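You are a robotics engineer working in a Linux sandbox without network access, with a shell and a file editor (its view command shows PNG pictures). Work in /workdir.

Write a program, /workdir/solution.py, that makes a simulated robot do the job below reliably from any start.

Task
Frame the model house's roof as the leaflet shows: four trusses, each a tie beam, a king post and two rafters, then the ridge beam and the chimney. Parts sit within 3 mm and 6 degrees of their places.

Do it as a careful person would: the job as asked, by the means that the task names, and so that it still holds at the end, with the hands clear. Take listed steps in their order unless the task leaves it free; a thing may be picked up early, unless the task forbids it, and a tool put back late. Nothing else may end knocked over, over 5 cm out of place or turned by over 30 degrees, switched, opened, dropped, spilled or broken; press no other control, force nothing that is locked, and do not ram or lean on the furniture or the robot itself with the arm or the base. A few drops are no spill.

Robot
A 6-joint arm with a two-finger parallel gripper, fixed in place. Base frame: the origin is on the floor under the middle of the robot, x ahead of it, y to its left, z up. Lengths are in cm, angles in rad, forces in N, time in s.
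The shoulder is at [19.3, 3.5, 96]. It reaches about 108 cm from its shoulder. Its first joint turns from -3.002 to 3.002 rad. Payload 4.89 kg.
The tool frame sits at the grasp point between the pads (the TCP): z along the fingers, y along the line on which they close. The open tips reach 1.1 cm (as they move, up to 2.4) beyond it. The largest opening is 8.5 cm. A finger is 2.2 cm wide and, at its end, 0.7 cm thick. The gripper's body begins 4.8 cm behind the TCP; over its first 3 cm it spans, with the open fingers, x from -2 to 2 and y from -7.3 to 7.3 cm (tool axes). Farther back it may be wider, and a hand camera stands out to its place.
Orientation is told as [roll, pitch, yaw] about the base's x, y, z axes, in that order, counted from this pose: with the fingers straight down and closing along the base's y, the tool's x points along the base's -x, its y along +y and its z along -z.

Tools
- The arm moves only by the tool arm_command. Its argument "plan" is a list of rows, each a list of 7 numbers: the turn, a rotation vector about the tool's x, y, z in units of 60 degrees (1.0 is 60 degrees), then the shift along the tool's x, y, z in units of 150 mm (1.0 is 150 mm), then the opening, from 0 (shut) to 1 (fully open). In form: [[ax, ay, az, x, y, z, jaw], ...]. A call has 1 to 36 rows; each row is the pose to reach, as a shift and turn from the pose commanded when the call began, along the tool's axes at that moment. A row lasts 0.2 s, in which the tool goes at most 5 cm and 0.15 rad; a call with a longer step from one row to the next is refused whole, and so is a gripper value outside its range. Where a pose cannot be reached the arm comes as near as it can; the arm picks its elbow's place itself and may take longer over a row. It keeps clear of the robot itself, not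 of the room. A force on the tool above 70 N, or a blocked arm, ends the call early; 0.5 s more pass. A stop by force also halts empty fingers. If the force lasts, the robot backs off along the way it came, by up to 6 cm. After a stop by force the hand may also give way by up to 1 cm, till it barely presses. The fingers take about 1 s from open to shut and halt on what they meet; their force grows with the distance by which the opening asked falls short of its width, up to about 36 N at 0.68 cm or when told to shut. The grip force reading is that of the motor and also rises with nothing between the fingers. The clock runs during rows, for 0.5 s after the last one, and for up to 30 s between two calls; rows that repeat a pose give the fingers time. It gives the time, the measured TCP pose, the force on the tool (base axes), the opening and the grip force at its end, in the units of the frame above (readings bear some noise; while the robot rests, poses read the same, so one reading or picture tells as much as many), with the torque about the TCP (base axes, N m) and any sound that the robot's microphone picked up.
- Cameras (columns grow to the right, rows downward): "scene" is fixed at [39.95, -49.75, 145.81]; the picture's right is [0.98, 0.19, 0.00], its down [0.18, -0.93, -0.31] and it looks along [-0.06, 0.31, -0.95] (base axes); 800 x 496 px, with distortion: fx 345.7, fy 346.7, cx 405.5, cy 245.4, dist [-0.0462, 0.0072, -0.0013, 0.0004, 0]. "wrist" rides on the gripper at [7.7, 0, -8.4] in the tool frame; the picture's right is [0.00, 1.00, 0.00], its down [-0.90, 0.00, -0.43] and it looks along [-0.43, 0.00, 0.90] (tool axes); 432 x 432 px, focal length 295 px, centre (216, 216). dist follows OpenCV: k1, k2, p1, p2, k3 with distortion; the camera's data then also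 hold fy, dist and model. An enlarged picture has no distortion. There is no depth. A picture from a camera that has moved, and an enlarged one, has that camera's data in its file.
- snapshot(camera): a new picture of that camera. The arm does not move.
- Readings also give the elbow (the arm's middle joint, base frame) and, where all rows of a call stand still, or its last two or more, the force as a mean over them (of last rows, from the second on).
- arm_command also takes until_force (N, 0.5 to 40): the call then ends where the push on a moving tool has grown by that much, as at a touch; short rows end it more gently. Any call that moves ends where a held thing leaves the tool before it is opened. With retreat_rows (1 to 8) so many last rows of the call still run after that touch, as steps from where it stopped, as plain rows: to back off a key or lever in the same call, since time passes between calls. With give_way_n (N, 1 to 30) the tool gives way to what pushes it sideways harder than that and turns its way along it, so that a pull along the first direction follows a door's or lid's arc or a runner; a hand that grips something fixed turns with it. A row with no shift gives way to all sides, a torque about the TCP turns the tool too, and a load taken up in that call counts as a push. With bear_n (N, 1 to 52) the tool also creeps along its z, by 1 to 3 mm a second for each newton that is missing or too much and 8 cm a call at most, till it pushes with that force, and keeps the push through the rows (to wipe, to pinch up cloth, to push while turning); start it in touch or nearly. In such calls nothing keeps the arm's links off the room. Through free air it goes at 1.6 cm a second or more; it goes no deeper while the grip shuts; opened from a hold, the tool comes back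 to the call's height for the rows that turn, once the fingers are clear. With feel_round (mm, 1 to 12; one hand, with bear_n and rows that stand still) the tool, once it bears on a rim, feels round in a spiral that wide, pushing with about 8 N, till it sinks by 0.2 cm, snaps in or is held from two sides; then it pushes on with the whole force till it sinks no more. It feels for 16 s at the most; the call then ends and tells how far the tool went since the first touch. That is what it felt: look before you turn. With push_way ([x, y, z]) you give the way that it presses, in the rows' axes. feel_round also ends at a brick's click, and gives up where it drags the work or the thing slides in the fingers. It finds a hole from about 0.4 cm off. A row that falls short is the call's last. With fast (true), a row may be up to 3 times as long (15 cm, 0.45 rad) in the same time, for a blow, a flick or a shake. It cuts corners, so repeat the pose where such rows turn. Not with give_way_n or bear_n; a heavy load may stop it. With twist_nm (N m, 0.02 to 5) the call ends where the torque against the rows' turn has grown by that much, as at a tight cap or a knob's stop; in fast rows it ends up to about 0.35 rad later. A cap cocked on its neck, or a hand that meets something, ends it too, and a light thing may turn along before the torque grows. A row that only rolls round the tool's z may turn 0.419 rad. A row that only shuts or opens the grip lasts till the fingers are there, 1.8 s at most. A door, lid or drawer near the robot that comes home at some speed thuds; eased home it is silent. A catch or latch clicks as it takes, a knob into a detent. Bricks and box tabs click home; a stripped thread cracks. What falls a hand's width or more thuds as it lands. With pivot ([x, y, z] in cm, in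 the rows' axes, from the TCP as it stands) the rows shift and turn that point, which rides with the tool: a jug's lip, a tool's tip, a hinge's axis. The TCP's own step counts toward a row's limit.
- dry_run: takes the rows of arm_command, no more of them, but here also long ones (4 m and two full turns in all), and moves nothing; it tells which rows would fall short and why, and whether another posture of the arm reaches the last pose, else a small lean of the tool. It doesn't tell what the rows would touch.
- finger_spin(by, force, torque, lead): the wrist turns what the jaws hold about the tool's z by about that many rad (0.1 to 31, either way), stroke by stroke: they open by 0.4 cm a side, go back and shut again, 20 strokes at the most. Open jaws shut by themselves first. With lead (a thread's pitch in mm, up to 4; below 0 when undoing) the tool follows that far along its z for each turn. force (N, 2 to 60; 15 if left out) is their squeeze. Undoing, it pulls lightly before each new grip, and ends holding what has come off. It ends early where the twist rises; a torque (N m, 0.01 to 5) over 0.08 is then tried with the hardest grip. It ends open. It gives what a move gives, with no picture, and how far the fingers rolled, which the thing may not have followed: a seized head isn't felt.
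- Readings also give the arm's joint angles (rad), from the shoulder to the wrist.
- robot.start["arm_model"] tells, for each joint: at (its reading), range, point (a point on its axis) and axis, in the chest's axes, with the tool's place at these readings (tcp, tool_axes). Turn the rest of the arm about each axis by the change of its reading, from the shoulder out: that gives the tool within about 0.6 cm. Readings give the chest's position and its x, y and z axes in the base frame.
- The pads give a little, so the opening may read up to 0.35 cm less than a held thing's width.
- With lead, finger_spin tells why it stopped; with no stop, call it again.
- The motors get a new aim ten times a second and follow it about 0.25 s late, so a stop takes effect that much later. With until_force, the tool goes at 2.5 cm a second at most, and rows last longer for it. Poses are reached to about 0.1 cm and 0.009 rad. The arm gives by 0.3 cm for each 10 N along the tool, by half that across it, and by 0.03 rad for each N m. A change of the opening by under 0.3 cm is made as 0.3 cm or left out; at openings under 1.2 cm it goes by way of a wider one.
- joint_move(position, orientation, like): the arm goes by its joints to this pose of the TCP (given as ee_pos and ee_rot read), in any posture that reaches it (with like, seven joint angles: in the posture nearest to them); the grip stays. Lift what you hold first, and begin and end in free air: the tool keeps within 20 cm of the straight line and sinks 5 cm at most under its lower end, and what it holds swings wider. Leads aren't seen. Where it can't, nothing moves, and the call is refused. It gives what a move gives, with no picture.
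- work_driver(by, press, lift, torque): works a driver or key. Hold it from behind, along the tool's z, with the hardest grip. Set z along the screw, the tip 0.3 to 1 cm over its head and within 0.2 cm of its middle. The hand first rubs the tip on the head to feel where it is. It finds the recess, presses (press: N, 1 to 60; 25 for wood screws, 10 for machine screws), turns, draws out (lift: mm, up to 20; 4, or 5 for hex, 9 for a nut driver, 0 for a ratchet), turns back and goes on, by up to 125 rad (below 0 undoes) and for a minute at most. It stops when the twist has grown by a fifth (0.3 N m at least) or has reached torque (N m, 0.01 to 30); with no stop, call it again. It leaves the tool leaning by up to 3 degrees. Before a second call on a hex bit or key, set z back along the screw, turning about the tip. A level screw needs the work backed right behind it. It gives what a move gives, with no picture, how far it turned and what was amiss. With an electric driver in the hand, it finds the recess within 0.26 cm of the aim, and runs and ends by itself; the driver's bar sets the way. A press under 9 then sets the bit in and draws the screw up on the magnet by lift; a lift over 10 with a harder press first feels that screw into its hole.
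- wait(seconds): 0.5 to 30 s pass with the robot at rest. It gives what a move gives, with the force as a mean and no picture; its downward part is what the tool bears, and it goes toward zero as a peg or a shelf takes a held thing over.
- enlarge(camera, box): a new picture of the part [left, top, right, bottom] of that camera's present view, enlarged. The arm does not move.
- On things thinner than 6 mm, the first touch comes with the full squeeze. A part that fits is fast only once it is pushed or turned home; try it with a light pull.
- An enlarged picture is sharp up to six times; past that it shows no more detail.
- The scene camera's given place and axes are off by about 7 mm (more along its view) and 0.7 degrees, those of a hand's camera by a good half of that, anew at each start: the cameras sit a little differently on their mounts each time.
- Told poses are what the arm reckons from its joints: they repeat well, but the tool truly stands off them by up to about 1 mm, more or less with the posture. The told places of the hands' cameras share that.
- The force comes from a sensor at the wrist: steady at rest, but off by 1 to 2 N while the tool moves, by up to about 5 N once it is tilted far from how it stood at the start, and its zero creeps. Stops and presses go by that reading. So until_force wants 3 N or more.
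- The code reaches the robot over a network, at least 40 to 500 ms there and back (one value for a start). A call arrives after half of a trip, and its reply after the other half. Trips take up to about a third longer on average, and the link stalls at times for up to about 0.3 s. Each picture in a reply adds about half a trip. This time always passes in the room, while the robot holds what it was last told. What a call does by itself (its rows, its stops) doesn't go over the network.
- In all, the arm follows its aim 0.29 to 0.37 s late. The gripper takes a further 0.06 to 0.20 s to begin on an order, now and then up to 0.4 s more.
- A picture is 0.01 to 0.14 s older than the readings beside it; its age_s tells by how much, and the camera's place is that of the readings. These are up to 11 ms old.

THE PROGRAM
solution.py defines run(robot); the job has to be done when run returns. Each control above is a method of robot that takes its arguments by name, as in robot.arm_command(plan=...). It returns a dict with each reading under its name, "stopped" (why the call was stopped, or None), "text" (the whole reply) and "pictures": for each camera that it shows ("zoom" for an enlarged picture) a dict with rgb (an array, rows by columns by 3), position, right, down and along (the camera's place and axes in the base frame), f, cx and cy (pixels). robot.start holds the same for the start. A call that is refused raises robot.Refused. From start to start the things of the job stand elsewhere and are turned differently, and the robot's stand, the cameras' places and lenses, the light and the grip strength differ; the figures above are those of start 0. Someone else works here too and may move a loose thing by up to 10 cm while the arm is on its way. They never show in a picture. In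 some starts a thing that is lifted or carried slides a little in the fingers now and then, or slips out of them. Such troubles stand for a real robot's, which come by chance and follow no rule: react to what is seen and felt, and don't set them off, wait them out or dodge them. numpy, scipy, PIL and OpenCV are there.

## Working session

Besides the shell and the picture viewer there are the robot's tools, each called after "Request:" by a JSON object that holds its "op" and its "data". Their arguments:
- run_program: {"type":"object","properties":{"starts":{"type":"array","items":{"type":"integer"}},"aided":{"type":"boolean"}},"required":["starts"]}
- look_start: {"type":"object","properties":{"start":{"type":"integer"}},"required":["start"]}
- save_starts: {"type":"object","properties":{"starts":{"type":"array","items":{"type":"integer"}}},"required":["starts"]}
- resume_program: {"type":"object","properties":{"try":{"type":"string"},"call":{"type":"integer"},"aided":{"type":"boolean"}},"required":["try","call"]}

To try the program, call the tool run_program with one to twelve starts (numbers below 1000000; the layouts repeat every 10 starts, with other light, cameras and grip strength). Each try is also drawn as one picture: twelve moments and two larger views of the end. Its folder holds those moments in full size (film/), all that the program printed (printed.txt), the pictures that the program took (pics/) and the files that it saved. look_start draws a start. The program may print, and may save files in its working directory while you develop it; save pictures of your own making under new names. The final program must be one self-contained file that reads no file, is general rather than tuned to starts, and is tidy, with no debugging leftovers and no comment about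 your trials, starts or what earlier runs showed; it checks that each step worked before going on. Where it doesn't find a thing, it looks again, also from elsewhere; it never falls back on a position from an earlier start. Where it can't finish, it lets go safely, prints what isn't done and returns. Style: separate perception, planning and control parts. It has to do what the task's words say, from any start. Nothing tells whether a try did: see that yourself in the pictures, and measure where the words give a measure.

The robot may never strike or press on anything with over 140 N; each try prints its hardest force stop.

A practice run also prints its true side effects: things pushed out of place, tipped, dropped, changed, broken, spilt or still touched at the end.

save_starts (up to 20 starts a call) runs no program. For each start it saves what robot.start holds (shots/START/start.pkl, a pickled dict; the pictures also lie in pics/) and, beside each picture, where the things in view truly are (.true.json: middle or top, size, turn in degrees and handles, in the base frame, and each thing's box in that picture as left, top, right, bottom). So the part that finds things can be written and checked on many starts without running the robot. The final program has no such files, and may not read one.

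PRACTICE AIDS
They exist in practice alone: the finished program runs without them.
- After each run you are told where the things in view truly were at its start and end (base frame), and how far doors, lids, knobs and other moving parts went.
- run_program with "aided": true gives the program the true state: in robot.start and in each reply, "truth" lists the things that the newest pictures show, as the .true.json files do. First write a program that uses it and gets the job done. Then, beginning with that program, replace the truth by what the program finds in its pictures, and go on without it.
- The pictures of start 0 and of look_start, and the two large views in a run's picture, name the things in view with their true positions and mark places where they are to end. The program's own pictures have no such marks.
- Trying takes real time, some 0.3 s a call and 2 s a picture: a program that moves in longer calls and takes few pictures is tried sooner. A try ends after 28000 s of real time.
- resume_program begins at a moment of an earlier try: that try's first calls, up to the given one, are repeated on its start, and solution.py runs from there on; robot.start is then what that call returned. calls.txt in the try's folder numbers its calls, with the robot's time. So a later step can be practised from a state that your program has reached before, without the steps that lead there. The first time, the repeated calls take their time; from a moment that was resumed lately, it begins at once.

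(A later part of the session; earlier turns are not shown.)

```bash
cd /workdir && ls -la . src dev && cat src/00_head.py src/10_geometry.py src/20_kit.py
```

```text
.:
total 68
drwxr-xr-x  9 agent agent  4096 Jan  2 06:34 .
drwxr-xr-x 22 root  root   4096 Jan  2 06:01 ..
drwxr-xr-x  2 agent agent  4096 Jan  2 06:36 dev
drwxr-xr-x  2 agent agent  4096 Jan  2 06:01 pics
drwxr-xr-x 18 agent agent  4096 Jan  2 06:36 runs
drwxr-xr-x 32 agent agent  4096 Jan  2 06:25 shots
-rw-r--r--  1 agent agent 28637 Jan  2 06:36 solution.py
drwxr-xr-x  2 agent agent  4096 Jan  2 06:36 src
drwxr-xr-x  3 agent agent  4096 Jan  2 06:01 start0
drwxr-xr-x  2 agent agent  4096 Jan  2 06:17 v

dev:
total 76
drwxr-xr-x 2 agent agent 4096 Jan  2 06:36 .
drwxr-xr-x 9 agent agent 4096 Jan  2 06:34 ..
-rw-r--r-- 1 agent agent 3336 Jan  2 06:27 basic.py
-rw-r--r-- 1 agent agent  748 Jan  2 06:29 f1.py
-rw-r--r-- 1 agent agent 1173 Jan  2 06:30 f2.py
-rw-r--r-- 1 agent agent 3046 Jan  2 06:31 f3.py
-rw-r--r-- 1 agent agent 1656 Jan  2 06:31 f4.py
-rw-r--r-- 1 agent agent 5666 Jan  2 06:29 fitcore.py
-rw-r--r-- 1 agent agent 1038 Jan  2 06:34 g1.py
-rw-r--r-- 1 agent agent  711 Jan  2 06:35 g2.py
-rw-r--r-- 1 agent agent  196 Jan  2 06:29 load.py
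-rw-r--r-- 1 agent agent 2930 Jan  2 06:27 models_param.py
-rw-r--r-- 1 agent agent  958 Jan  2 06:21 mont.py
-rw-r--r-- 1 agent agent 1785 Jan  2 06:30 s1.pkl
-rw-r--r-- 1 agent agent 1607 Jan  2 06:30 s2.pkl
-rw-r--r-- 1 agent agent 2230 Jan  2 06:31 s3.pkl
-rw-r--r-- 1 agent agent 2220 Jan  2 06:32 s4.pkl
-rw-r--r-- 1 agent agent 1289 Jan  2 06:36 survey_run.py

src:
total 44
drwxr-xr-x 2 agent agent 4096 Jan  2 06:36 .
drwxr-xr-x 9 agent agent 4096 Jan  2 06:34 ..
-rw-r--r-- 1 agent agent  587 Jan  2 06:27 00_head.py
-rw-r--r-- 1 agent agent 8051 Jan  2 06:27 10_geometry.py
-rw-r--r-- 1 agent agent 6367 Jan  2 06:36 20_kit.py
-rw-r--r-- 1 agent agent 8821 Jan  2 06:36 40_motion.py
-rw-r--r-- 1 agent agent 3522 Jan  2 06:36 60_control.py
"""Frames the model house's roof in the leaflet's order.

Four tie beams, four king posts, the four rafters on the chimney's side, the other four, the ridge
beam and the chimney. A part that lies the wrong way for its place is first stood in a square socket
and taken anew.

The file runs from geometry and the kit's drawings over perception, planning and control to the job
itself. Lengths are in cm, angles in rad. A pose is a 4 x 4 matrix.
"""
import itertools

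import cv2
import numpy as np
from scipy.spatial import ConvexHull, cKDTree
from scipy.spatial.transform import Rotation


# ======================================================================================================
# Geometry
# ======================================================================================================

X, Y, Z = np.eye(3)
DEG = np.pi / 180
inv = np.linalg.inv


def unit(v):
    v = np.asarray(v, float)
    return v / np.maximum(np.linalg.norm(v, axis=-1, keepdims=True), 1e-12)


def pose(rotation=np.eye(3), position=(0, 0, 0)):
    T = np.eye(4)
    T[:3, :3], T[:3, 3] = rotation, position
    return T


def shift(*position):
    return pose(position=np.ravel(position))


def turn(axis, angle=1.0):
    return pose(cv2.Rodrigues(np.asarray(axis, float) * angle)[0])


def frame(y, z, position=(0, 0, 0)):
    """The pose with this z axis whose y axis lies as near to y as it can."""
    z = unit(z)
    x = unit(np.cross(y, z))
    return pose(np.column_stack([x, np.cross(z, x), z]), position)


def apply(T, points):
    return np.asarray(points, float) @ T[:3, :3].T + T[:3, 3]


def rotation_vector(T):
    return Rotation.from_matrix(T[:3, :3]).as_rotvec()


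def apart(A, B):
    """Distance and angle between two poses."""
    cosine = (np.trace(A[:3, :3].T @ B[:3, :3]) - 1) / 2
    return np.linalg.norm(A[:3, 3] - B[:3, 3]), np.arccos(np.clip(cosine, -1, 1))


def blend(A, B, share):
    return pose((A @ turn(rotation_vector(inv(A) @ B), share))[:3, :3], A[:3, 3] + share * (B[:3, 3] - A[:3, 3]))


def box(x0, x1, y0, y1, z0, z1):
    return np.array(list(itertools.product((x0, x1), (y0, y1), (z0, z1))), float)


def prism(outline, half_width):
    """An outline in the x-z plane, drawn out along y."""
    return np.array([(x, y, z) for x, z in outline for y in (-half_width, half_width)], float)


def rings(x, y, levels, sides=20):
    """A round, upright solid through circles given as (radius, height)."""
    angles = np.arange(sides) * 2 * np.pi / sides
    return np.array([(x + r * np.cos(a), y + r * np.sin(a), z) for r, z in levels for a in angles])


def faces_of(points):
    """Planes (n, d) of a convex hull, with n . p + d <= 0 inside, and its edges as (i, j, n1, n2)."""
    hull = ConvexHull(points)
    edges = {}
    for a, neighbours in enumerate(hull.neighbors):
        for b in neighbours:
            if hull.equations[a, :3] @ hull.equations[b, :3] < 0.9999:
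                ends = tuple(sorted(set(hull.simplices[a]) & set(hull.simplices[b])))
                edges[ends] = (*ends, hull.equations[a, :3], hull.equations[b, :3])
    first = np.unique(np.round(hull.equations, 5) + 0.0, axis=0, return_index=True)[1]
    return hull.equations[first], [edges[key] for key in sorted(edges)]


def steps(a, b, spacing):
    """Evenly spaced points between two points, the ends left out."""
    count = int(np.ceil(np.linalg.norm(b - a) / spacing))
    return a + np.outer((np.arange(count) + 0.5) / count, b - a)


class Shape:
    """A rigid body made of convex blocks and round pegs, with the rims of holes drawn on its faces.

    blocks and pegs are lists of corner points; a rim is (closed outline, normal of its face).
    """

    def __init__(self, blocks, pegs=(), rims=(), spacing=0.23):
        self.hulls = [np.asarray(points, float) for points in (*blocks, *pegs)]
        self.block_count = len(blocks)
        described = [faces_of(points) for points in self.hulls]
        self.planes = [planes for planes, _ in described]
        self.corners = np.vstack(self.hulls)
        self.centre = (self.corners.min(0) + self.corners.max(0)) / 2
        self.radius = np.linalg.norm(self.corners - self.centre, axis=1).max()
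        self.balls = np.array([(*p.mean(0), np.linalg.norm(p - p.mean(0), axis=1).max()) for p in self.hulls])
        self._sample_edges(described, rims, spacing)
        self._sample_surface(described)

    def depth(self, points, skip=None):
        """About the distance of points from the body; below zero inside."""
        found = [(points @ planes[:, :3].T + planes[:, 3]).max(1) for k, planes in enumerate(self.planes) if k != skip]
        return np.min(found, axis=0) if found else np.full(len(points), np.inf)

    def _exposed(self, k, point, normal, other):
        """The normal of the surface that truly meets an edge of block k where a neighbour hides its own."""
        for j, planes in enumerate(self.planes[:self.block_count]):
            height = planes[:, :3] @ point + planes[:, 3]
            through = planes[np.abs(height) < 0.01, :3]
            if j != k and height.max() < 0.01 and len(through) and (through @ normal).min() < -0.99:
                beside = through[(through @ normal > -0.99) & (through @ other > 0.3)]
                return beside[0] if len(beside) else -normal
        return normal

    def _sample_edges(self, described, rims, spacing):
        rows = []
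        for k, (points, (_, edges)) in enumerate(zip(self.hulls, described)):
            is_peg = k >= self.block_count
            for i, j, n1, n2 in edges:
                along = unit(points[j] - points[i])
                for p in steps(points[i], points[j], 0.13 if is_peg else spacing):
                    if is_peg:
                        if p[2] > points[:, 2].min() + 0.01:
                            rows.append((*p, *along, *n1, *n2, PEG))
                        continue
                    m1, m2 = self._exposed(k, p, n1, n2), self._exposed(k, p, n2, n1)
                    if m1 @ m2 < 0.99:
                        rows.append((*p, *along, *m1, *m2, CORNER))
        for outline, normal in rims:
            for a, b in zip(outline, np.roll(outline, -1, axis=0)):
                rows += [(*p, *unit(b - a), *normal, *normal, RIM) for p in steps(a, b, 0.13)]
        rows = np.array(rows)
        self.edge_points, self.edge_along, self.edge_n1, self.edge_n2 = np.split(rows[:, :12], 4, axis=1)
        self.edge_kind = rows[:, 12].astype(int)

    def _sample_surface(self, described, spacing=0.35):
        found = []
        for k, (points, (planes, edges)) in enumerate(zip(self.hulls, described)):
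            if k >= self.block_count:
                low, high = points.min(0), points.max(0)
                cloud = rings(*(low + high)[:2] / 2, [((high - low)[0] / 2, z) for z in
                                                      np.arange(high[2], low[2], -spacing)], 6)
            else:
                grid = np.stack(np.meshgrid(*[np.arange(a + 0.05, b, spacing) for a, b in
                                              zip(points.min(0), points.max(0))]), -1).reshape(-1, 3)
                height = grid @ planes[:, :3].T + planes[:, 3]
                nearest, below = height.argmax(1), height.max(1)
                skin = (grid - below[:, None] * planes[nearest, :3])[(below < 0) & (below > -spacing)]
                cloud = np.vstack([points, skin, *[steps(points[i], points[j], spacing) for i, j, _, _ in edges]])
            found.append(cloud[self.depth(cloud, skip=k) > -0.02])
        self.surface = np.vstack(found)

    def hides(self, T, eye, points):
        """Which of the points this body, standing at T, hides from the eye."""
        back = inv(T)
        eye, points = apply(back, eye), apply(back, points)
        length = np.linalg.norm(points - eye, axis=1)
        rays = (points - eye) / length[:, None]
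        to_balls = self.balls[:, :3] - eye
        reach = rays @ to_balls.T
        near = ((to_balls ** 2).sum(1) - reach ** 2 < self.balls[:, 3] ** 2) & (reach - self.balls[:, 3] < length[:, None])
        hidden = np.zeros(len(points), bool)
        for k in np.flatnonzero(near.any(0)):
            which, planes = np.flatnonzero(near[:, k]), self.planes[k]
            rate = rays[which] @ planes[:, :3].T
            meet = -(planes[:, :3] @ eye + planes[:, 3] + 0.015) / np.where(np.abs(rate) < 1e-9, 1e-9, rate)
            enter = np.where(rate <= -1e-9, meet, 0).max(1)
            leave = np.where(rate > -1e-9, meet, np.inf).min(1)
            hidden[which] |= (enter < leave) & (enter < length[which] - 0.03)
        return hidden


CORNER, PEG, RIM = range(3)


# ======================================================================================================
# The kit: what its pieces look like, how they can rest and where they belong
# ======================================================================================================

TRUSS_Y = (-9.0, -3.0, 3.0, 9.0)
WALL_X, WALL_TOP, WALL_DOWEL_TOP = 9.2, 5.0, 7.7
SOCKET_X, SOCKET_TOP, HOLDER_TOP, SOCKET_DEPTH = -12.4, 3.0, 2.0, 2.0
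POST_TENON, POST_ARM_TOP, POST_ARM_X, POST_TOP = 1.2, 4.75, 1.8, 8.5
POST_PITCH, STAND_TOP, RACK_PLATE = 4.7, 1.8, 0.6
RAFTER_END, RAFTER_TOP, RAFTER_BLOCK = 4.775, 2.6, 1.6
FOOT_KNEE, HEAD_KNEE = RAFTER_END - 2.1, -RAFTER_END + 1.85
FOOT_HOLE, HEAD_HOLE = RAFTER_END - 1.2, -RAFTER_END + 0.95
RAFTER_RISE = 2 * RAFTER_TOP - RAFTER_BLOCK
RAFTER_SLOPE = np.arctan2(RAFTER_RISE, FOOT_KNEE - HEAD_KNEE)
CHIMNEY_TENON = 1.95


def dowel(x, y, z0, z1, radius=0.28):
    return rings(x, y, [(radius, z0), (radius, z1 - 0.22), (radius / 2, z1)])


def round_hole(x, z, side, radius=0.32):
    return rings(x, 0, [(radius, z)], 16), side * Z


def square_hole(x, z, side, half):
    return np.array([(x + a * half, b * half, z) for a, b in ((-1, -1), (1, -1), (1, 1), (-1, 1))]), side * Z


def house_shape():
    """Origin on the table midway between the walls; the chimney's socket lies towards -x."""
    walls = [box(x - 0.8, x + 0.8, -10.5, 10.5, 1, WALL_TOP) for x in (-WALL_X, WALL_X)]
    socket = box(SOCKET_X - 1.7, SOCKET_X + 1.7, -2.2, 2.2, 1, SOCKET_TOP)
    dowels = [dowel(x, y, WALL_TOP, WALL_DOWEL_TOP) for x in (-WALL_X, WALL_X) for y in TRUSS_Y]
    return Shape([box(-15, 11.5, -11.5, 11.5, 0, 1), *walls, socket], dowels,
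                 [square_hole(SOCKET_X, SOCKET_TOP, 1, 0.84)], 0.37)


def tie_shape():
    rims = [rim for s in (1, -1) for rim in (round_hole(-WALL_X, 0.7 * s, s, 0.31), round_hole(WALL_X, 0.7 * s, s, 0.31),
                                             square_hole(0, 0.7 * s, s, 0.41))]
    return Shape([box(-10.4, 10.4, -0.7, 0.7, -0.7, 0.7)], rims=rims, spacing=0.37)


def ridge_shape():
    rims = [round_hole(x, 0.75 * s, s, 0.33) for s in (1, -1) for x in TRUSS_Y]
    return Shape([box(-10.8, 10.8, -0.75, 0.75, -0.75, 0.75)], rims=rims, spacing=0.37)


def post_shape():
    """Origin at the end of the tenon; the arms reach along x."""
    arms = [prism([(0.74 * s, 2.8), (2.7 * s, 4.1), (2.7 * s, POST_ARM_TOP), (0.74 * s, POST_ARM_TOP)], 0.7)
            for s in (-1, 1)]
    dowels = [dowel(0, 0, POST_TOP, 9.8)] + [dowel(s * POST_ARM_X, 0, POST_ARM_TOP, 5.92) for s in (-1, 1)]
    return Shape([box(-0.74, 0.74, -0.7, 0.7, POST_TENON, POST_TOP), *arms,
                  box(-0.38, 0.38, -0.38, 0.38, 0, POST_TENON)], dowels)


def rafter_shape():
    """Origin in the middle; the foot, which is the longer block, lies towards +x and -z."""
    low, high, block = -RAFTER_TOP, RAFTER_TOP, RAFTER_BLOCK
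    bar = prism([(FOOT_KNEE, low), (FOOT_KNEE, low + block), (HEAD_KNEE, high), (HEAD_KNEE, high - block)], 0.7)
    rims = [round_hole(FOOT_HOLE, low, -1), round_hole(FOOT_HOLE, low + block, 1),
            round_hole(HEAD_HOLE, high, 1), round_hole(HEAD_HOLE, high - block, -1)]
    return Shape([box(FOOT_KNEE, RAFTER_END, -0.7, 0.7, low, low + block), bar,
                  box(-RAFTER_END, HEAD_KNEE, -0.7, 0.7, high - block, high)], rims=rims, spacing=0.19)


def chimney_shape():
    """Origin at the end of the tenon; the broad sides face along x."""
    return Shape([box(-1.38, 1.38, -1.78, 1.78, CHIMNEY_TENON, 12.45), box(-1.6, 1.6, -2, 2, 12.45, 13),
                  box(-0.8, 0.8, -0.8, 0.8, 0, CHIMNEY_TENON)])


def rack_shape():
    pins = [dowel(x, (i - 1.5) * POST_PITCH, z, z + 0.6, 0.2) for i in range(4) for x, z in ((-3.4, RACK_PLATE), (3.95, 4.2))]
    return Shape([box(-5.03, 5.03, -9.5, 9.5, 0, RACK_PLATE), box(3.16, 4.75, -9.5, 9.5, RACK_PLATE, 4.2)], pins, spacing=0.37)


def stand_shape():
    return Shape([box(-3, 3, -9.5, 9.5, 0, 0.4), box(-2, 2, -9.5, 9.5, 0.4, STAND_TOP)], spacing=0.37)


def holder_shape():
    return Shape([box(-2.2, 2.2, -2.2, 2.2, 0, HOLDER_TOP)], rims=[square_hole(0, HOLDER_TOP, 1, 0.87)])


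SHAPES = {"house": house_shape(), "tie": tie_shape(), "ridge": ridge_shape(), "post": post_shape(),
          "rafter": rafter_shape(), "chimney": chimney_shape(), "rack": rack_shape(), "stand": stand_shape(),
          "holder": holder_shape()}


class Body:
    """One thing in the room."""

    def __init__(self, kind, T, shape=None):
        self.kind, self.T, self.shape = kind, T, shape or SHAPES[kind]

    @property
    def middle(self):
        return apply(self.T, self.shape.centre)


# The hand, in the tool frame

def fingertip(gap):
    """How far the tips reach beyond the TCP."""
    return min(2.4, 1.1 + np.sqrt(5.715 ** 2 - (gap / 2 - 0.46) ** 2) - 4.28)


def hand_boxes(gap):
    """Boxes that enclose the hand, as (pose, half sizes); those of the fingers stand on the +y side only."""
    def upright(x, y0, y1, z0, z1):
        return shift(0, (y0 + y1) / 2, (z0 + z1) / 2), np.array([x, (y1 - y0) / 2, (z1 - z0) / 2])

    def link(a, b, x, radius):
        a, b = np.r_[0, a], np.r_[0, b]
        return frame(np.cross(b - a, X), b - a, (a + b) / 2), np.array([x, radius, np.linalg.norm(b - a) / 2 + 0.7 * radius])

    side, tip = gap / 2, fingertip(gap)
    swing = np.arctan2(3.76, 4.3) - np.arcsin((side - 0.46) / 5.715)
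    knuckle = (3.06 + 3.15 * np.cos(swing) + 0.41 * np.sin(swing), -8.32 + 3.15 * np.sin(swing) - 0.41 * np.cos(swing))
    heel, root = (side + 2.55, tip - 5.05), (side + 0.8, tip - 4.45)
    return [upright(1.1, side, side + 0.7, tip - 3.8, tip), upright(1.0, side + 0.7, side + 1.35, tip - 4.4, tip - 0.7),
            link(root, heel, 1.35, 0.65), link(heel, knuckle, 1.4, 0.7), link((1.27, -7.67), root, 1.95, 0.6),
            upright(2.0, -4.0, 4.0, -7.8, -4.8), upright(3.8, -4.3, 4.3, -14.2, -7.4),
            (shift(8.2, 0, -9.5) @ turn(Y, -0.445), np.array([1.8, 1.8, 1.5])),
            (shift(-5.0, 0, -9.6), np.array([1.9, 1.9, 2.1])),
            (shift(5.4, 0, -11.0) @ turn(Y, -0.445), np.array([2.2, 0.7, 0.7]))]


def hand_shape(gap, margin):
    corners = [apply(T, box(*np.outer(half + margin, (-1, 1)).ravel())) for T, half in hand_boxes(gap)[:6]]
    return Shape(corners + [points * (1, -1, 1) for points in corners[:5]], spacing=0.5)
```

```bash
cd /workdir && cat src/40_motion.py src/60_control.py dev/survey_run.py
```

```text
# ======================================================================================================
# Planning: reach, room and ways
# ======================================================================================================

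FULL_GAP = 8.5
DOWN = pose(np.diag([-1.0, 1.0, -1.0]))
HAND_MARGINS = np.array([0.0, 0.03, 0.25, 0.3, 0.3, 0.3, 0.6, 0.6, 0.6, 0.6])
LINK_RADIUS = 6.0


class Kinematics:
    """The six-joint arm with its elbow up, sized from the robot's own description."""

    def __init__(self, start):
        model = start["arm_model"]
        used = [0, 1, 3, 4, 5, 6]
        point, axis = np.array(model["point"])[used], np.array(model["axis"])[used]
        self.base = point[0] + start["chest position"]
        self.upper = np.linalg.norm(np.cross(point[2] - point[1], axis[1]))
        self.fore = np.linalg.norm(np.cross(point[3] - point[2], axis[1]))
        self.side = (point[4] - point[0]) @ axis[1]
        self.link = abs((point[5] - point[4]) @ axis[4])
        self.hand = (np.array(model["tcp"]) - point[4]) @ axis[5]
        self.low, self.high = np.array(model["range"])[used].T
        self.low, self.high = np.maximum(self.low + 0.06, (-9, -9, 0.3, -9, 0.4, -9)), np.minimum(self.high - 0.06, (9, 9, 2.7, 9, 2.74, 9))

    def joints(self, T):
        """Joint angles for a tool pose, or None where it is out of easy reach."""
        along = T[:3, 2]
        centre = T[:3, 3] - self.hand * along - self.base
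        span = np.hypot(*centre[:2])
        if span < self.side + 8:
            return None
        pan = np.arctan2(centre[1], centre[0]) - np.arcsin(self.side / span)
        radial, lateral = np.array([np.cos(pan), np.sin(pan), 0]), np.array([-np.sin(pan), np.cos(pan), 0])
        a_r, a_l, a_z = along @ radial, along @ lateral, along[2]
        pitch = np.arctan2(-a_r, -a_z)
        link = np.cos(pitch) * radial - np.sin(pitch) * Z
        r, z = centre @ radial - self.link * np.cos(pitch), centre[2] + self.link * np.sin(pitch)
        cosine = (r * r + z * z - self.upper ** 2 - self.fore ** 2) / (2 * self.upper * self.fore)
        if abs(cosine) > 1:
            return None
        elbow = np.arccos(cosine)
        shoulder = np.arctan2(r, z) - np.arctan2(self.fore * np.sin(elbow), self.upper + self.fore * cosine)
        q = np.array([pan, shoulder, elbow, shoulder + elbow - pitch, np.arccos(np.clip(a_l, -1, 1)),
                      np.arctan2(T[:3, 1] @ link, -T[:3, 0] @ link)])
        return q if (q > self.low).all() and (q < self.high).all() else None

    def skeleton(self, q):
        """The tool's pose, and the points from the elbow out to the back of the hand."""
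        radial, lateral = np.array([np.cos(q[0]), np.sin(q[0]), 0]), np.array([-np.sin(q[0]), np.cos(q[0]), 0])
        pitch = q[1] + q[2] - q[3]
        elbow = self.base + self.upper * (np.sin(q[1]) * radial + np.cos(q[1]) * Z)
        wrist = elbow + self.fore * (np.sin(q[1] + q[2]) * radial + np.cos(q[1] + q[2]) * Z)
        link = np.cos(pitch) * radial - np.sin(pitch) * Z
        along = np.cos(q[4]) * lateral - np.sin(q[4]) * (np.sin(pitch) * radial + np.cos(pitch) * Z)
        centre = wrist + self.side * lateral + self.link * link
        T = frame(np.cross(link, along), along, centre + self.hand * along) @ turn(Z, q[5])
        return T, np.array([elbow, wrist, wrist + self.side * lateral, centre, centre + (self.hand - 18) * along])

    def bearing(self, point):
        return np.arctan2(point[1] - self.base[1], point[0] - self.base[0])

    def outward(self, point):
        return unit((np.asarray(point) - self.base) * (1, 1, 0))


class Space:
    """The things on the table as a cloud of points, to tell how much room the robot and its load have."""

    def __init__(self, kinematics, bodies, table):
        self.kinematics, self.table = kinematics, table
        self.cloud = np.vstack([apply(body.T, body.shape.surface) for body in bodies] or [np.zeros((1, 3))])
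        self.coarse = self.cloud[::7]
        self.tree = cKDTree(self.cloud)
        self._boxes = {}

    def near(self, point, radius):
        return self.cloud[self.tree.query_ball_point(point, radius, return_sorted=False)]

    def hand_room(self, T, gap):
        """The least room around hand and arm at a tool pose, up to 3 cm; below zero where they cannot be."""
        q = self.kinematics.joints(T)
        if q is None:
            return -9.0
        if gap not in self._boxes:
            boxes = hand_boxes(gap)
            corners = np.array([apply(B, box(*np.outer(half, (-1, 1)).ravel())) for B, half in boxes])
            self._boxes[gap] = ([inv(B) for B, _ in boxes], [half for _, half in boxes],
                                np.concatenate([corners, corners * (1, -1, 1)], axis=1))
        backs, halves, corners = self._boxes[gap]
        room = min(3.0, ((corners @ T[2, :3]).min(1) + T[2, 3] - self.table - HAND_MARGINS).min())
        joints = self.kinematics.skeleton(q)[1]
        room = min(room, joints[:, 2].min() - LINK_RADIUS - self.table)
        if room < 0:
            return room
        points = apply(inv(T), self.near(apply(T, (1, 0, -6)), 14))
        points[:, 1] = np.abs(points[:, 1])
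        for back, half, margin, ends in zip(backs, halves, HAND_MARGINS, corners):
            reach = room + margin
            close = points[(points[:, 2] < ends[:, 2].max() + reach) & (points[:, 2] > ends[:, 2].min() - reach)]
            if len(close):
                outside = np.abs(apply(back, close)) - half
                distance = np.linalg.norm(np.maximum(outside, 0), axis=1) + np.minimum(outside.max(1), 0)
                room = min(room, distance.min() - margin)
                if room < 0:
                    return room
        tall = self.coarse[self.coarse[:, 2] > joints[:, 2].min() - LINK_RADIUS - room]
        for a, b in zip(joints[:-1], joints[1:]) if len(tall) else ():
            share = np.clip((tall - a) @ (b - a) / ((b - a) @ (b - a)), 0, 1)
            room = min(room, np.linalg.norm(tall - a - np.outer(share, b - a), axis=1).min() - LINK_RADIUS)
        return room

    def load_room(self, shape, T):
        """The least room around a part at a pose, up to 3 cm."""
        room = min(3.0, apply(T, shape.corners)[:, 2].min() - self.table)
        points = self.near(apply(T, shape.centre), shape.radius + 3)
        return min(room, shape.depth(apply(inv(T), points)).min()) if len(points) else room

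    def room(self, T, gap, load=None):
        """As hand_room, with a load: a body whose pose is given in the tool frame."""
        room = self.hand_room(T, gap)
        return room if load is None or room < 0 else min(room, self.load_room(load.shape, T @ load.T))

    def raised(self, T, rise):
        """The pose so much higher, drawn in towards the robot as far as its reach calls for."""
        for pull in np.arange(0, 1.5 * rise + 0.1, 0.5):
            higher = shift(rise * Z - pull * self.kinematics.outward(T[:3, 3])) @ T
            if self.kinematics.joints(higher) is not None:
                return higher
        return None

    def swing(self, A, B):
        """Poses along which the joints turn evenly from A to B."""
        a, b = self.kinematics.joints(A), self.kinematics.joints(B)
        if a is None or b is None:
            return straight(A, B)
        count = int(np.ceil(max(np.abs(b - a).max() / 0.12, np.abs(b - a)[:3].max() / 0.025, 1)))
        return [self.kinematics.skeleton(a + (b - a) * k / count)[0] for k in range(1, count)] + [B]

    def way(self, A, B, gap, load=None):
        """Legs that lead from A to B, as low as leaves them room; None if there are none."""
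        ends = [max(self.room(T, gap, load), -0.3) for T in (A, B)]

        def clear(poses, need):
            return all(self.room(T, gap, load) >= need for T in poses)

        distance, angle = apart(A, B)
        if distance < 6 and angle < 0.3 and clear(straight(A, B)[:-1], min(*ends, 1.5) - 0.3):
            return [straight(A, B)]
        for height in np.arange(min(A[2, 3], B[2, 3]), self.table + 46, 2.5):
            up, over = (T if T[2, 3] > height - 0.5 else self.raised(T, height - T[2, 3]) for T in (A, B))
            if up is None or over is None:
                continue
            across = self.swing(up, over)
            if (clear([up, *across], 2.0) and (up is A or clear(straight(A, up), min(ends[0], 0.3) - 0.3))
                    and (over is B or clear(straight(over, B), min(ends[1], 0.3) - 0.3))):
                return [straight(A, up)] * (up is not A) + [across] + [straight(over, B)] * (over is not B)
        return None


def straight(A, B, spacing=1.0):
    distance, angle = apart(A, B)
    count = int(np.ceil(max(distance / spacing, angle / 0.1, 1)))
    return [blend(A, B, k / count) for k in range(1, count + 1)]


# ======================================================================================================
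# Control
# ======================================================================================================

MAX_ROWS, ROW_SHIFT, ROW_TURN = 36, 4.6, 0.138


class Arm:
    """Sends moves to the robot and keeps its last readings. Rows count from where the tool is measured to be."""

    def __init__(self, robot):
        self.robot, self.reading = robot, robot.start
        self.opening = min(self.gap, FULL_GAP)

    @property
    def tool(self):
        turned = Rotation.from_euler("xyz", self.reading["ee_rot"]).as_matrix()
        return pose(turned, self.reading["ee_pos"]) @ DOWN

    @property
    def gap(self):
        return self.reading["finger_gap"]

    @property
    def force(self):
        return np.array(self.reading.get("mean force", self.reading["wrist_force"]))

    def send(self, poses, **options):
        """One call; tells whether it ran through."""
        back = inv(self.tool)
        plan = [[*(rotation_vector(back @ T) / (60 * DEG)).tolist(), *((back @ T)[:3, 3] / 15).tolist(),
                 float(self.opening / FULL_GAP)] for T in poses]
        self.reading = self.robot.arm_command(plan=plan, **options)
        return not self.reading["stopped"]

    def follow(self, poses, pace=1.0):
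        """Goes along closely spaced poses, easing in and out; tells whether it got to the last."""
        poses = [self.tool, *poses]
        effort = np.cumsum([0] + [max(np.divide(apart(A, B), (ROW_SHIFT, ROW_TURN))) / pace + 1e-9
                                  for A, B in zip(poses[:-1], poses[1:])])
        calls = int(np.ceil(effort[-1] / (MAX_ROWS - 5)))
        for call in range(calls):
            length = effort[-1] / calls
            rows = np.arange(int(np.ceil(length)) + 2) + 0.5
            speed = np.minimum(1, np.minimum(rows, len(rows) - rows) / 2)
            marks = np.interp(length * (call + np.cumsum(speed) / speed.sum()), effort, np.arange(len(poses)))
            way = [blend(poses[int(k)], poses[min(int(k) + 1, len(poses) - 1)], k % 1) for k in marks]
            way = [*straight(self.tool, way[0], ROW_SHIFT / 2), *way[1:], way[-1]]
            if not self.send(way[:MAX_ROWS]) or apart(self.tool, way[-1])[0] > 0.7:
                return False
        return True

    def line(self, T, pace=0.5):
        return self.follow(straight(self.tool, T), pace)

    def settle(self, T, within=0.025):
        """Takes out the small error that a move leaves."""
        for _ in range(4):
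            distance, angle = apart(self.tool, T)
            if distance < within and angle < 0.0025:
                return
            self.send(straight(self.tool, T, 0.5) + [T, T])

    def feel(self, T, force, step, **options):
        """Goes straight to T in short rows until something resists; tells whether it got there."""
        poses = straight(self.tool, T, step)
        return all(self.send(poses[k:k + MAX_ROWS], until_force=force, **options) for k in range(0, len(poses), MAX_ROWS))

    def grip(self, opening):
        self.opening = opening
        self.send([self.tool] * 3)

    def photograph(self, zoom=1.0, centre=(216, 216)):
        if zoom <= 1:
            return self.robot.snapshot(camera="wrist")["pictures"]["wrist"]
        half = 216 / zoom
        u, v = np.clip(centre, half, 432 - half).tolist()
        return self.robot.enlarge(camera="wrist", box=[u - half, v - half, u + half, v + half])["pictures"]["zoom"]

import pickle
def run(robot):
    arm=Arm(robot); kin=Kinematics(robot.start); log=[]
    q=kin.joints(arm.tool); print(q.round(3),robot.start['joint angles'],apart(kin.skeleton(q)[0],arm.tool))
    sp=Space(kin,[],74.)
    house=[t for t in robot.start['truth'] if t['name']=='model house'][0]; H=np.array(house['centre']); az=kin.bearing(H)
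    p=robot.start['pictures']['wrist']; Xc=inv(arm.tool)@pose(np.c_[p['right'],p['down'],p['along']],p['position'])
    def shot(name,T,zoom=1):
        for leg in sp.way(arm.tool,T,8.5):
            if not arm.follow(leg): print('short',name,arm.reading['text'])
        log.append(dict(arm.photograph(zoom),name=name,tool=arm.tool,gap=arm.gap))
        print(name,np.round(apart(arm.tool,T),3),np.round(kin.joints(arm.tool)-np.array(arm.reading['joint angles'])[[0,1,3,4,5,6]],3))
    def ring(r,a,z): return shift(kin.base[0],kin.base[1],0)@turn(Z,a)@shift(r,0,z)@DOWN
    for a in (-48,-16,16,48): shot('inner',ring(47,az+a*DEG,106))
    for a in (48,24,0,-24,-48): shot('outer',ring(74,az+a*DEG,106))
    for yaw,tilt in ((-80,0),(0,-20),(80,0),(0,20)):
        R=turn(Z,az+yaw*DEG)@turn(Y,-tilt*DEG)@DOWN@Xc
        shot('house',pose(R[:3,:3],H-R[:3,2]*38)@inv(Xc),1.5)
    pickle.dump(dict(log=log,start=robot.start),open('log.pkl','wb'))
```

```bash
cd /workdir && cat dev/fitcore.py dev/load.py dev/mont.py dev/basic.py
```

```text
class Body:
    def __init__(s,name,shape,T): s.name,s.shape,s.T=name,shape,T
class View:
    def __init__(s,p,mount):
        s.rgb=p['rgb'].astype(np.float32); s.f,s.cx,s.cy=p['f'],p['cx'],p['cy']
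        R=Rotation.from_matrix(np.c_[p['right'],p['down'],p['along']]).as_matrix()
        s.told=pose(R,p['position']); s.mount=mount
        c=cv2.GaussianBlur(s.rgb,(0,0),0.7)
        s.feat=c@np.array([[.33,.34,.33],[1,-1,0],[.5,.5,-1]],np.float32).T
    @property
    def T(s): return s.told@s.mount[0]
    def project(s,P):
        q=apply(inv(s.T),P); return q[:,:2]/q[:,2:]*s.f+(s.cx-.5,s.cy-.5),q[:,2]
def match(view,body,others,reach):
    sh,T=body.shape,body.T; eye=view.T[:3,3]
    to=unit(apply(inv(T),eye)-sh.edge_points); a,b=(to*sh.edge_n1).sum(1),(to*sh.edge_n2).sum(1)
    outline=(a>0)!=(b>0)
    ok=np.where(sh.edge_kind==PEG,outline,np.maximum(a,b)>0.1)
    idx=np.flatnonzero(ok); P=apply(T,sh.edge_points[idx]); px,z=view.project(P)
    h,w=view.rgb.shape[:2]; k=(px>4).all(1)&(px[:,0]<w-5)&(px[:,1]<h-5)&(z>1)
    idx,P,px,z=idx[k],P[k],px[k],z[k]
    if not len(idx): return None
    k=np.ones(len(idx),bool)
    for o in [body,*others]: k&=~o.shape.hides(o.T,eye,P)
    idx,P,px,z=idx[k],P[k],px[k],z[k]
    if not len(idx): return None
    t=view.project(P+0.01*sh.edge_along[idx]@T[:3,:3].T)[0]-px; fore=np.linalg.norm(t,axis=1)*z/view.f*100; t=unit(t); m=np.c_[t[:,1],-t[:,0]]
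    R=np.maximum(2,reach*view.f/z); n=int(np.ceil(R.max()))+2; s=np.arange(-n,n+1)
    prof=0
    for d in(-1.5,0,1.5):
        g=(px[:,None]+s[None,:,None]*m[:,None]+d*t[:,None]).astype(np.float32)
        prof=prof+cv2.remap(view.feat,g[...,0],g[...,1],cv2.INTER_LINEAR,borderMode=cv2.BORDER_REPLICATE)/3
    g=np.linalg.norm(prof[:,2:]-prof[:,:-2],axis=2)/(prof[:,:,0].mean(1,keepdims=True)+20)
    c=g[:,1:-1]; peak=(c>=g[:,:-2])&(c>g[:,2:]); s=s[2:-2]
    sc=peak*np.minimum(c,0.15)*np.exp(-(s/R[:,None])**2)*(np.abs(s)<=R[:,None]); j=sc.argmax(1); r=np.arange(len(j))
    g0,g1,g2=g[r,j],g[r,j+1],g[r,j+2]; off=s[j]+np.clip(0.5*(g0-g2)/np.minimum(g0-2*g1+g2,-1e-9),-.5,.5)
    wgt=(sc[r,j]>0)*g1**4/(g1**4+0.08**4)*np.minimum(1,fore)
    return dict(idx=idx,target=px+off[:,None]*m,m=m,w=wgt,R=R,off=off,px=px)
def draw(view,bodies,k=2):
    im=cv2.resize(view.rgb.astype(np.uint8)[:,:,::-1],None,fx=k,fy=k,interpolation=cv2.INTER_CUBIC)
    for b in bodies:
        M=match(view,b,[o for o in bodies if o is not b],0.02)
        if M:
            for p,w,o in zip(M['px'],M['w'],M['off']):
                cv2.circle(im,tuple(np.round((p+.5)*k-.5).astype(int)),1,(0,255,0) if w>.5 and abs(o)<1 else (255,0,255),-1)
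    return im
def fit(bodies,views,d,dims,reaches,mount,fitmount=False,flat=()):
    for reach in reaches:
        nb=len(bodies); n=6*nb+6+len(dims); H=np.zeros((n,n)); G=np.zeros(n); tot=cnt=0
        shapes={b.name:make(b.name,d) for b in bodies}; dP={}
        for b in bodies: b.shape=shapes[b.name]
        for name,sh in shapes.items():
            L=[]
            for k in dims:
                if k in USED[name]:
                    e=make(name,dict(d,**{k:d[k]+2e-6})).edge_points
                    L.append((e-sh.edge_points)/2e-6 if e.shape==sh.edge_points.shape else 0*sh.edge_points)
                else: L.append(0*sh.edge_points)
            dP[name]=np.clip(np.array(L).reshape(len(dims),len(sh.edge_points),3),-5,5)
        for v in views:
            for i,b in enumerate(bodies):
                if getattr(v,'only',None) and b.name not in v.only: continue
                M=match(v,b,[o for o in bodies if o is not b],reach)
                if not M: continue
                P=apply(b.T,b.shape.edge_points[M['idx']]); q=apply(inv(v.T),P); m=M['m']
                gc=np.c_[m,-(m*q[:,:2]).sum(1)/q[:,2]]*v.f/q[:,2:]; gw=gc@v.T[:3,:3].T
                J=np.zeros((len(P),n)); J[:,6*i:6*i+6]=np.c_[gw,np.cross(P-b.T[:3,3],gw)]
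                J[:,6*nb:6*nb+6]=-np.c_[gc,np.cross(q,gc)]
                J[:,6*nb+6:]=np.einsum('nj,knj->nk',gw@b.T[:3,:3],dP[b.name][:,M['idx']])
                r=M['off']; w=M['w']/(1+(r/np.maximum(0.7,M['R']/3))**2)
                H+=J.T@(J*w[:,None]); G+=J.T@(w*r); tot+=(w*r*r).sum(); cnt+=w.sum()
        lam=np.r_[np.tile([1,1,1,100,100,100],nb)*10.,np.full(6,10. if fitmount else 1e14),np.full(len(dims),30.)]
        for i,b in enumerate(bodies):
            if b.name in flat: lam[6*i+3:6*i+5]=1e12
            if getattr(b,'fixz',0): lam[6*i+2]=1e12
        x=np.linalg.solve(H+np.diag(lam),G)
        for i,b in enumerate(bodies): b.T=pose(turn(x[6*i+3:6*i+6])[:3,:3]@b.T[:3,:3],b.T[:3,3]+x[6*i:6*i+3])
        mount[0]=mount[0]@pose(turn(x[6*nb+3:6*nb+6])[:3,:3],x[6*nb:6*nb+3])
        for k,dx in zip(dims,x[6*nb+6:]): d[k]+=dx
    print('rms',round(np.sqrt(tot/cnt),2),round(cnt),{k:round(float(d[k]),3) for k in dims})
    for b in bodies: print('  ',b.name,np.round(b.T[:3,3],2),np.round(Rotation.from_matrix(b.T[:3,:3]).as_euler('xyz',degrees=True),2))
    if fitmount: print('mount',np.round(mount[0][:3,3],3),np.round(rotation_vector(mount[0])/DEG,3))
class Spy(dict):
    def __getitem__(s,k): s.used.add(k); return dict.__getitem__(s,k)
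USED={'house':'dr dtip dch bx0 bx1 by bz wx wt wy wz dx dy dz sx shx shy sz sh','tie':'tl tw th tx ts hr','ridge':'rl rw rh ry hr','rafter':'fl hl bh ax az aw fh hh hr','post':'dr dtip dch pw pt p0 p1 p2 pa pa0 pa1 pa2 pdx pdz','rack':'kx0 kx1 ky kz kw0 kw1 kwy kwz kp kpx0 kpx1 kpz kpr','stand':'qx qy qz qbx qby qbz','holder':'ox oy oz oh','chimney':'ct ctz cx cy cz ccx ccy ccz'}
USED={k:v.split() for k,v in USED.items()}
def at(x,y,z,yaw,rx=0,ry=0): return shift(x,y,z)@turn(Z,yaw*DEG)@turn(Y,ry*DEG)@turn(X,rx*DEG)
import sys,pickle
sys.path.insert(0,'/workdir/dev')
from mont import mont
for f in ('src/00_head.py','src/10_geometry.py','dev/models_param.py','dev/fitcore.py'): exec(open('/workdir/'+f).read())
import sys,pickle,cv2,numpy as np
def mont(ims,cols,out,size=None,labels=None):
    h=max(i.shape[0] for i in ims);w=max(i.shape[1] for i in ims)
    if size: 
        k=size/w; ims=[cv2.resize(i,None,fx=k,fy=k,interpolation=cv2.INTER_AREA if k<1 else cv2.INTER_CUBIC) for i in ims]; h=max(i.shape[0] for i in ims);w=max(i.shape[1] for i in ims)
    rows=(len(ims)+cols-1)//cols; o=np.zeros((rows*h,cols*w,3),np.uint8)
    for n,i in enumerate(ims):
        y,x=n//cols*h,n%cols*w; o[y:y+i.shape[0],x:x+i.shape[1]]=i
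        if labels: cv2.putText(o,str(labels[n]),(x+3,y+14),0,0.5,(0,255,255),1)
    cv2.imwrite(out,o)
if __name__=='__main__':
    log=pickle.load(open(sys.argv[1],'rb'))
    idx=eval(sys.argv[2]) if len(sys.argv)>2 else range(len(log))
    mont([log[i]['rgb'][:,:,::-1] for i in idx],int(sys.argv[3]) if len(sys.argv)>3 else 4,'/workdir/v/a.png',int(sys.argv[4]) if len(sys.argv)>4 else None,[f"{i} {log[i].get('name','')}" for i in idx])
import numpy as np, pickle, json
from scipy.spatial.transform import Rotation as Rot
R0=np.diag([-1.,1,-1])
def T_of(R,p):
    T=np.eye(4);T[:3,:3]=R;T[:3,3]=p;return T
def pose_of(r): return T_of(Rot.from_euler('xyz',r['ee_rot']).as_matrix()@R0,r['ee_pos'])
def cam_T(p): return T_of(np.c_[p['right'],p['down'],p['along']],p['position'])
def Rz(a): return Rot.from_euler('z',a,degrees=True).as_matrix()
def Ry(a): return Rot.from_euler('y',a,degrees=True).as_matrix()
def Rx(a): return Rot.from_euler('x',a,degrees=True).as_matrix()
class Arm:
    def __init__(s,robot):
        s.robot=robot; s.r=robot.start; s.T=pose_of(s.r); s.jaw=1.0
        s.X=np.linalg.inv(s.T)@cam_T(robot.start['pictures']['wrist']) if 'wrist' in robot.start['pictures'] else None
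        s.log=[]
    def rows(s,Ts,step=4.5,rs=0.14):
        out=[];prev=s.T;inv=np.linalg.inv(s.T)
        for T in Ts:
            rv=Rot.from_matrix(prev[:3,:3].T@T[:3,:3]).as_rotvec(); d=T[:3,3]-prev[:3,3]
            n=max(1,int(np.ceil(max(np.linalg.norm(d)/step,np.linalg.norm(rv)/rs))))
            for i in range(1,n+1):
                out.append(T_of(prev[:3,:3]@Rot.from_rotvec(rv*i/n).as_matrix(),prev[:3,3]+d*i/n))
            prev=T
        return out
    def go(s,*Ts,jaw=None,hold=1,step=4.5,**kw):
        if jaw is not None: s.jaw=jaw
        ps=s.rows(Ts,step); ps+= [ps[-1]]*hold
        while ps:
            inv=np.linalg.inv(s.T); plan=[]
            for P in ps[:36]:
                D=inv@P
                plan.append([*map(float,Rot.from_matrix(D[:3,:3]).as_rotvec()/(np.pi/3)),*map(float,D[:3,3]/15),float(s.jaw)])
            s.r=s.robot.arm_command(plan=plan,**kw); last=ps[:36][-1]; ps=ps[36:]
            m=pose_of(s.r)
            if s.r['stopped']:
                print('stopped',s.r['stopped']); s.T=m; break
            s.T=last if np.linalg.norm(m[:3,3]-last[:3,3])<0.6 else m
        e=np.linalg.inv(Ts[-1])@pose_of(s.r)
        print('t',s.r['t'],'err',np.round(e[:3,3],2),np.round(Rot.from_matrix(e[:3,:3]).as_rotvec(),3),'F',s.r['wrist_force'],'gap',s.r['finger_gap'],s.r['grasp_force'],'q',s.r['joint angles'])
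        return s.r
    def view(s,target,yaw,tilt,dist,roll=0):
        # camera axis leans by tilt from straight down toward heading yaw
        Rc=Rz(yaw)@Rx(roll)@Ry(-tilt)@np.c_[[0,1,0],[1,0,0],[0,0,-1]]
        C=T_of(Rc,np.array(target)-dist*Rc[:,2])
        return C@np.linalg.inv(s.X)
    def shot(s,name,zoom=1,c=(216,216)):
        h=216/zoom
        r=s.robot.enlarge(camera='wrist',box=[c[0]-h,c[1]-h,c[0]+h,c[1]+h]) if zoom>1 else s.robot.snapshot(camera='wrist')
        p=list(r['pictures'].values())[0]; p=dict(p,name=name,tool=pose_of(s.r),gap=s.r['finger_gap'],q=s.r['joint angles'])
        s.log.append(p); return p
    def scene(s,name,pt,zoom):
        p=s.robot.start['pictures']['scene']; q=np.linalg.inv(cam_T(p))@np.r_[pt,1]; x,y=q[:2]/q[2]; r2=x*x+y*y
        k=1+p['dist'][0]*r2+p['dist'][1]*r2*r2 if 'dist' in p else 1
        u,v=p['cx']+p['f']*x*k,p['cy']+p['f']*y*k; H,W=p['rgb'].shape[:2]
        r=s.robot.enlarge(camera='scene',box=[max(0,u-W/2/zoom),max(0,v-H/2/zoom),min(W,u+W/2/zoom),min(H,v+H/2/zoom)])
        s.log.append(dict(r['pictures']['zoom'],name=name,tool=pose_of(s.r),gap=s.r['finger_gap'],q=s.r['joint angles']))
    def save(s): pickle.dump(s.log,open('log.pkl','wb'))
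```

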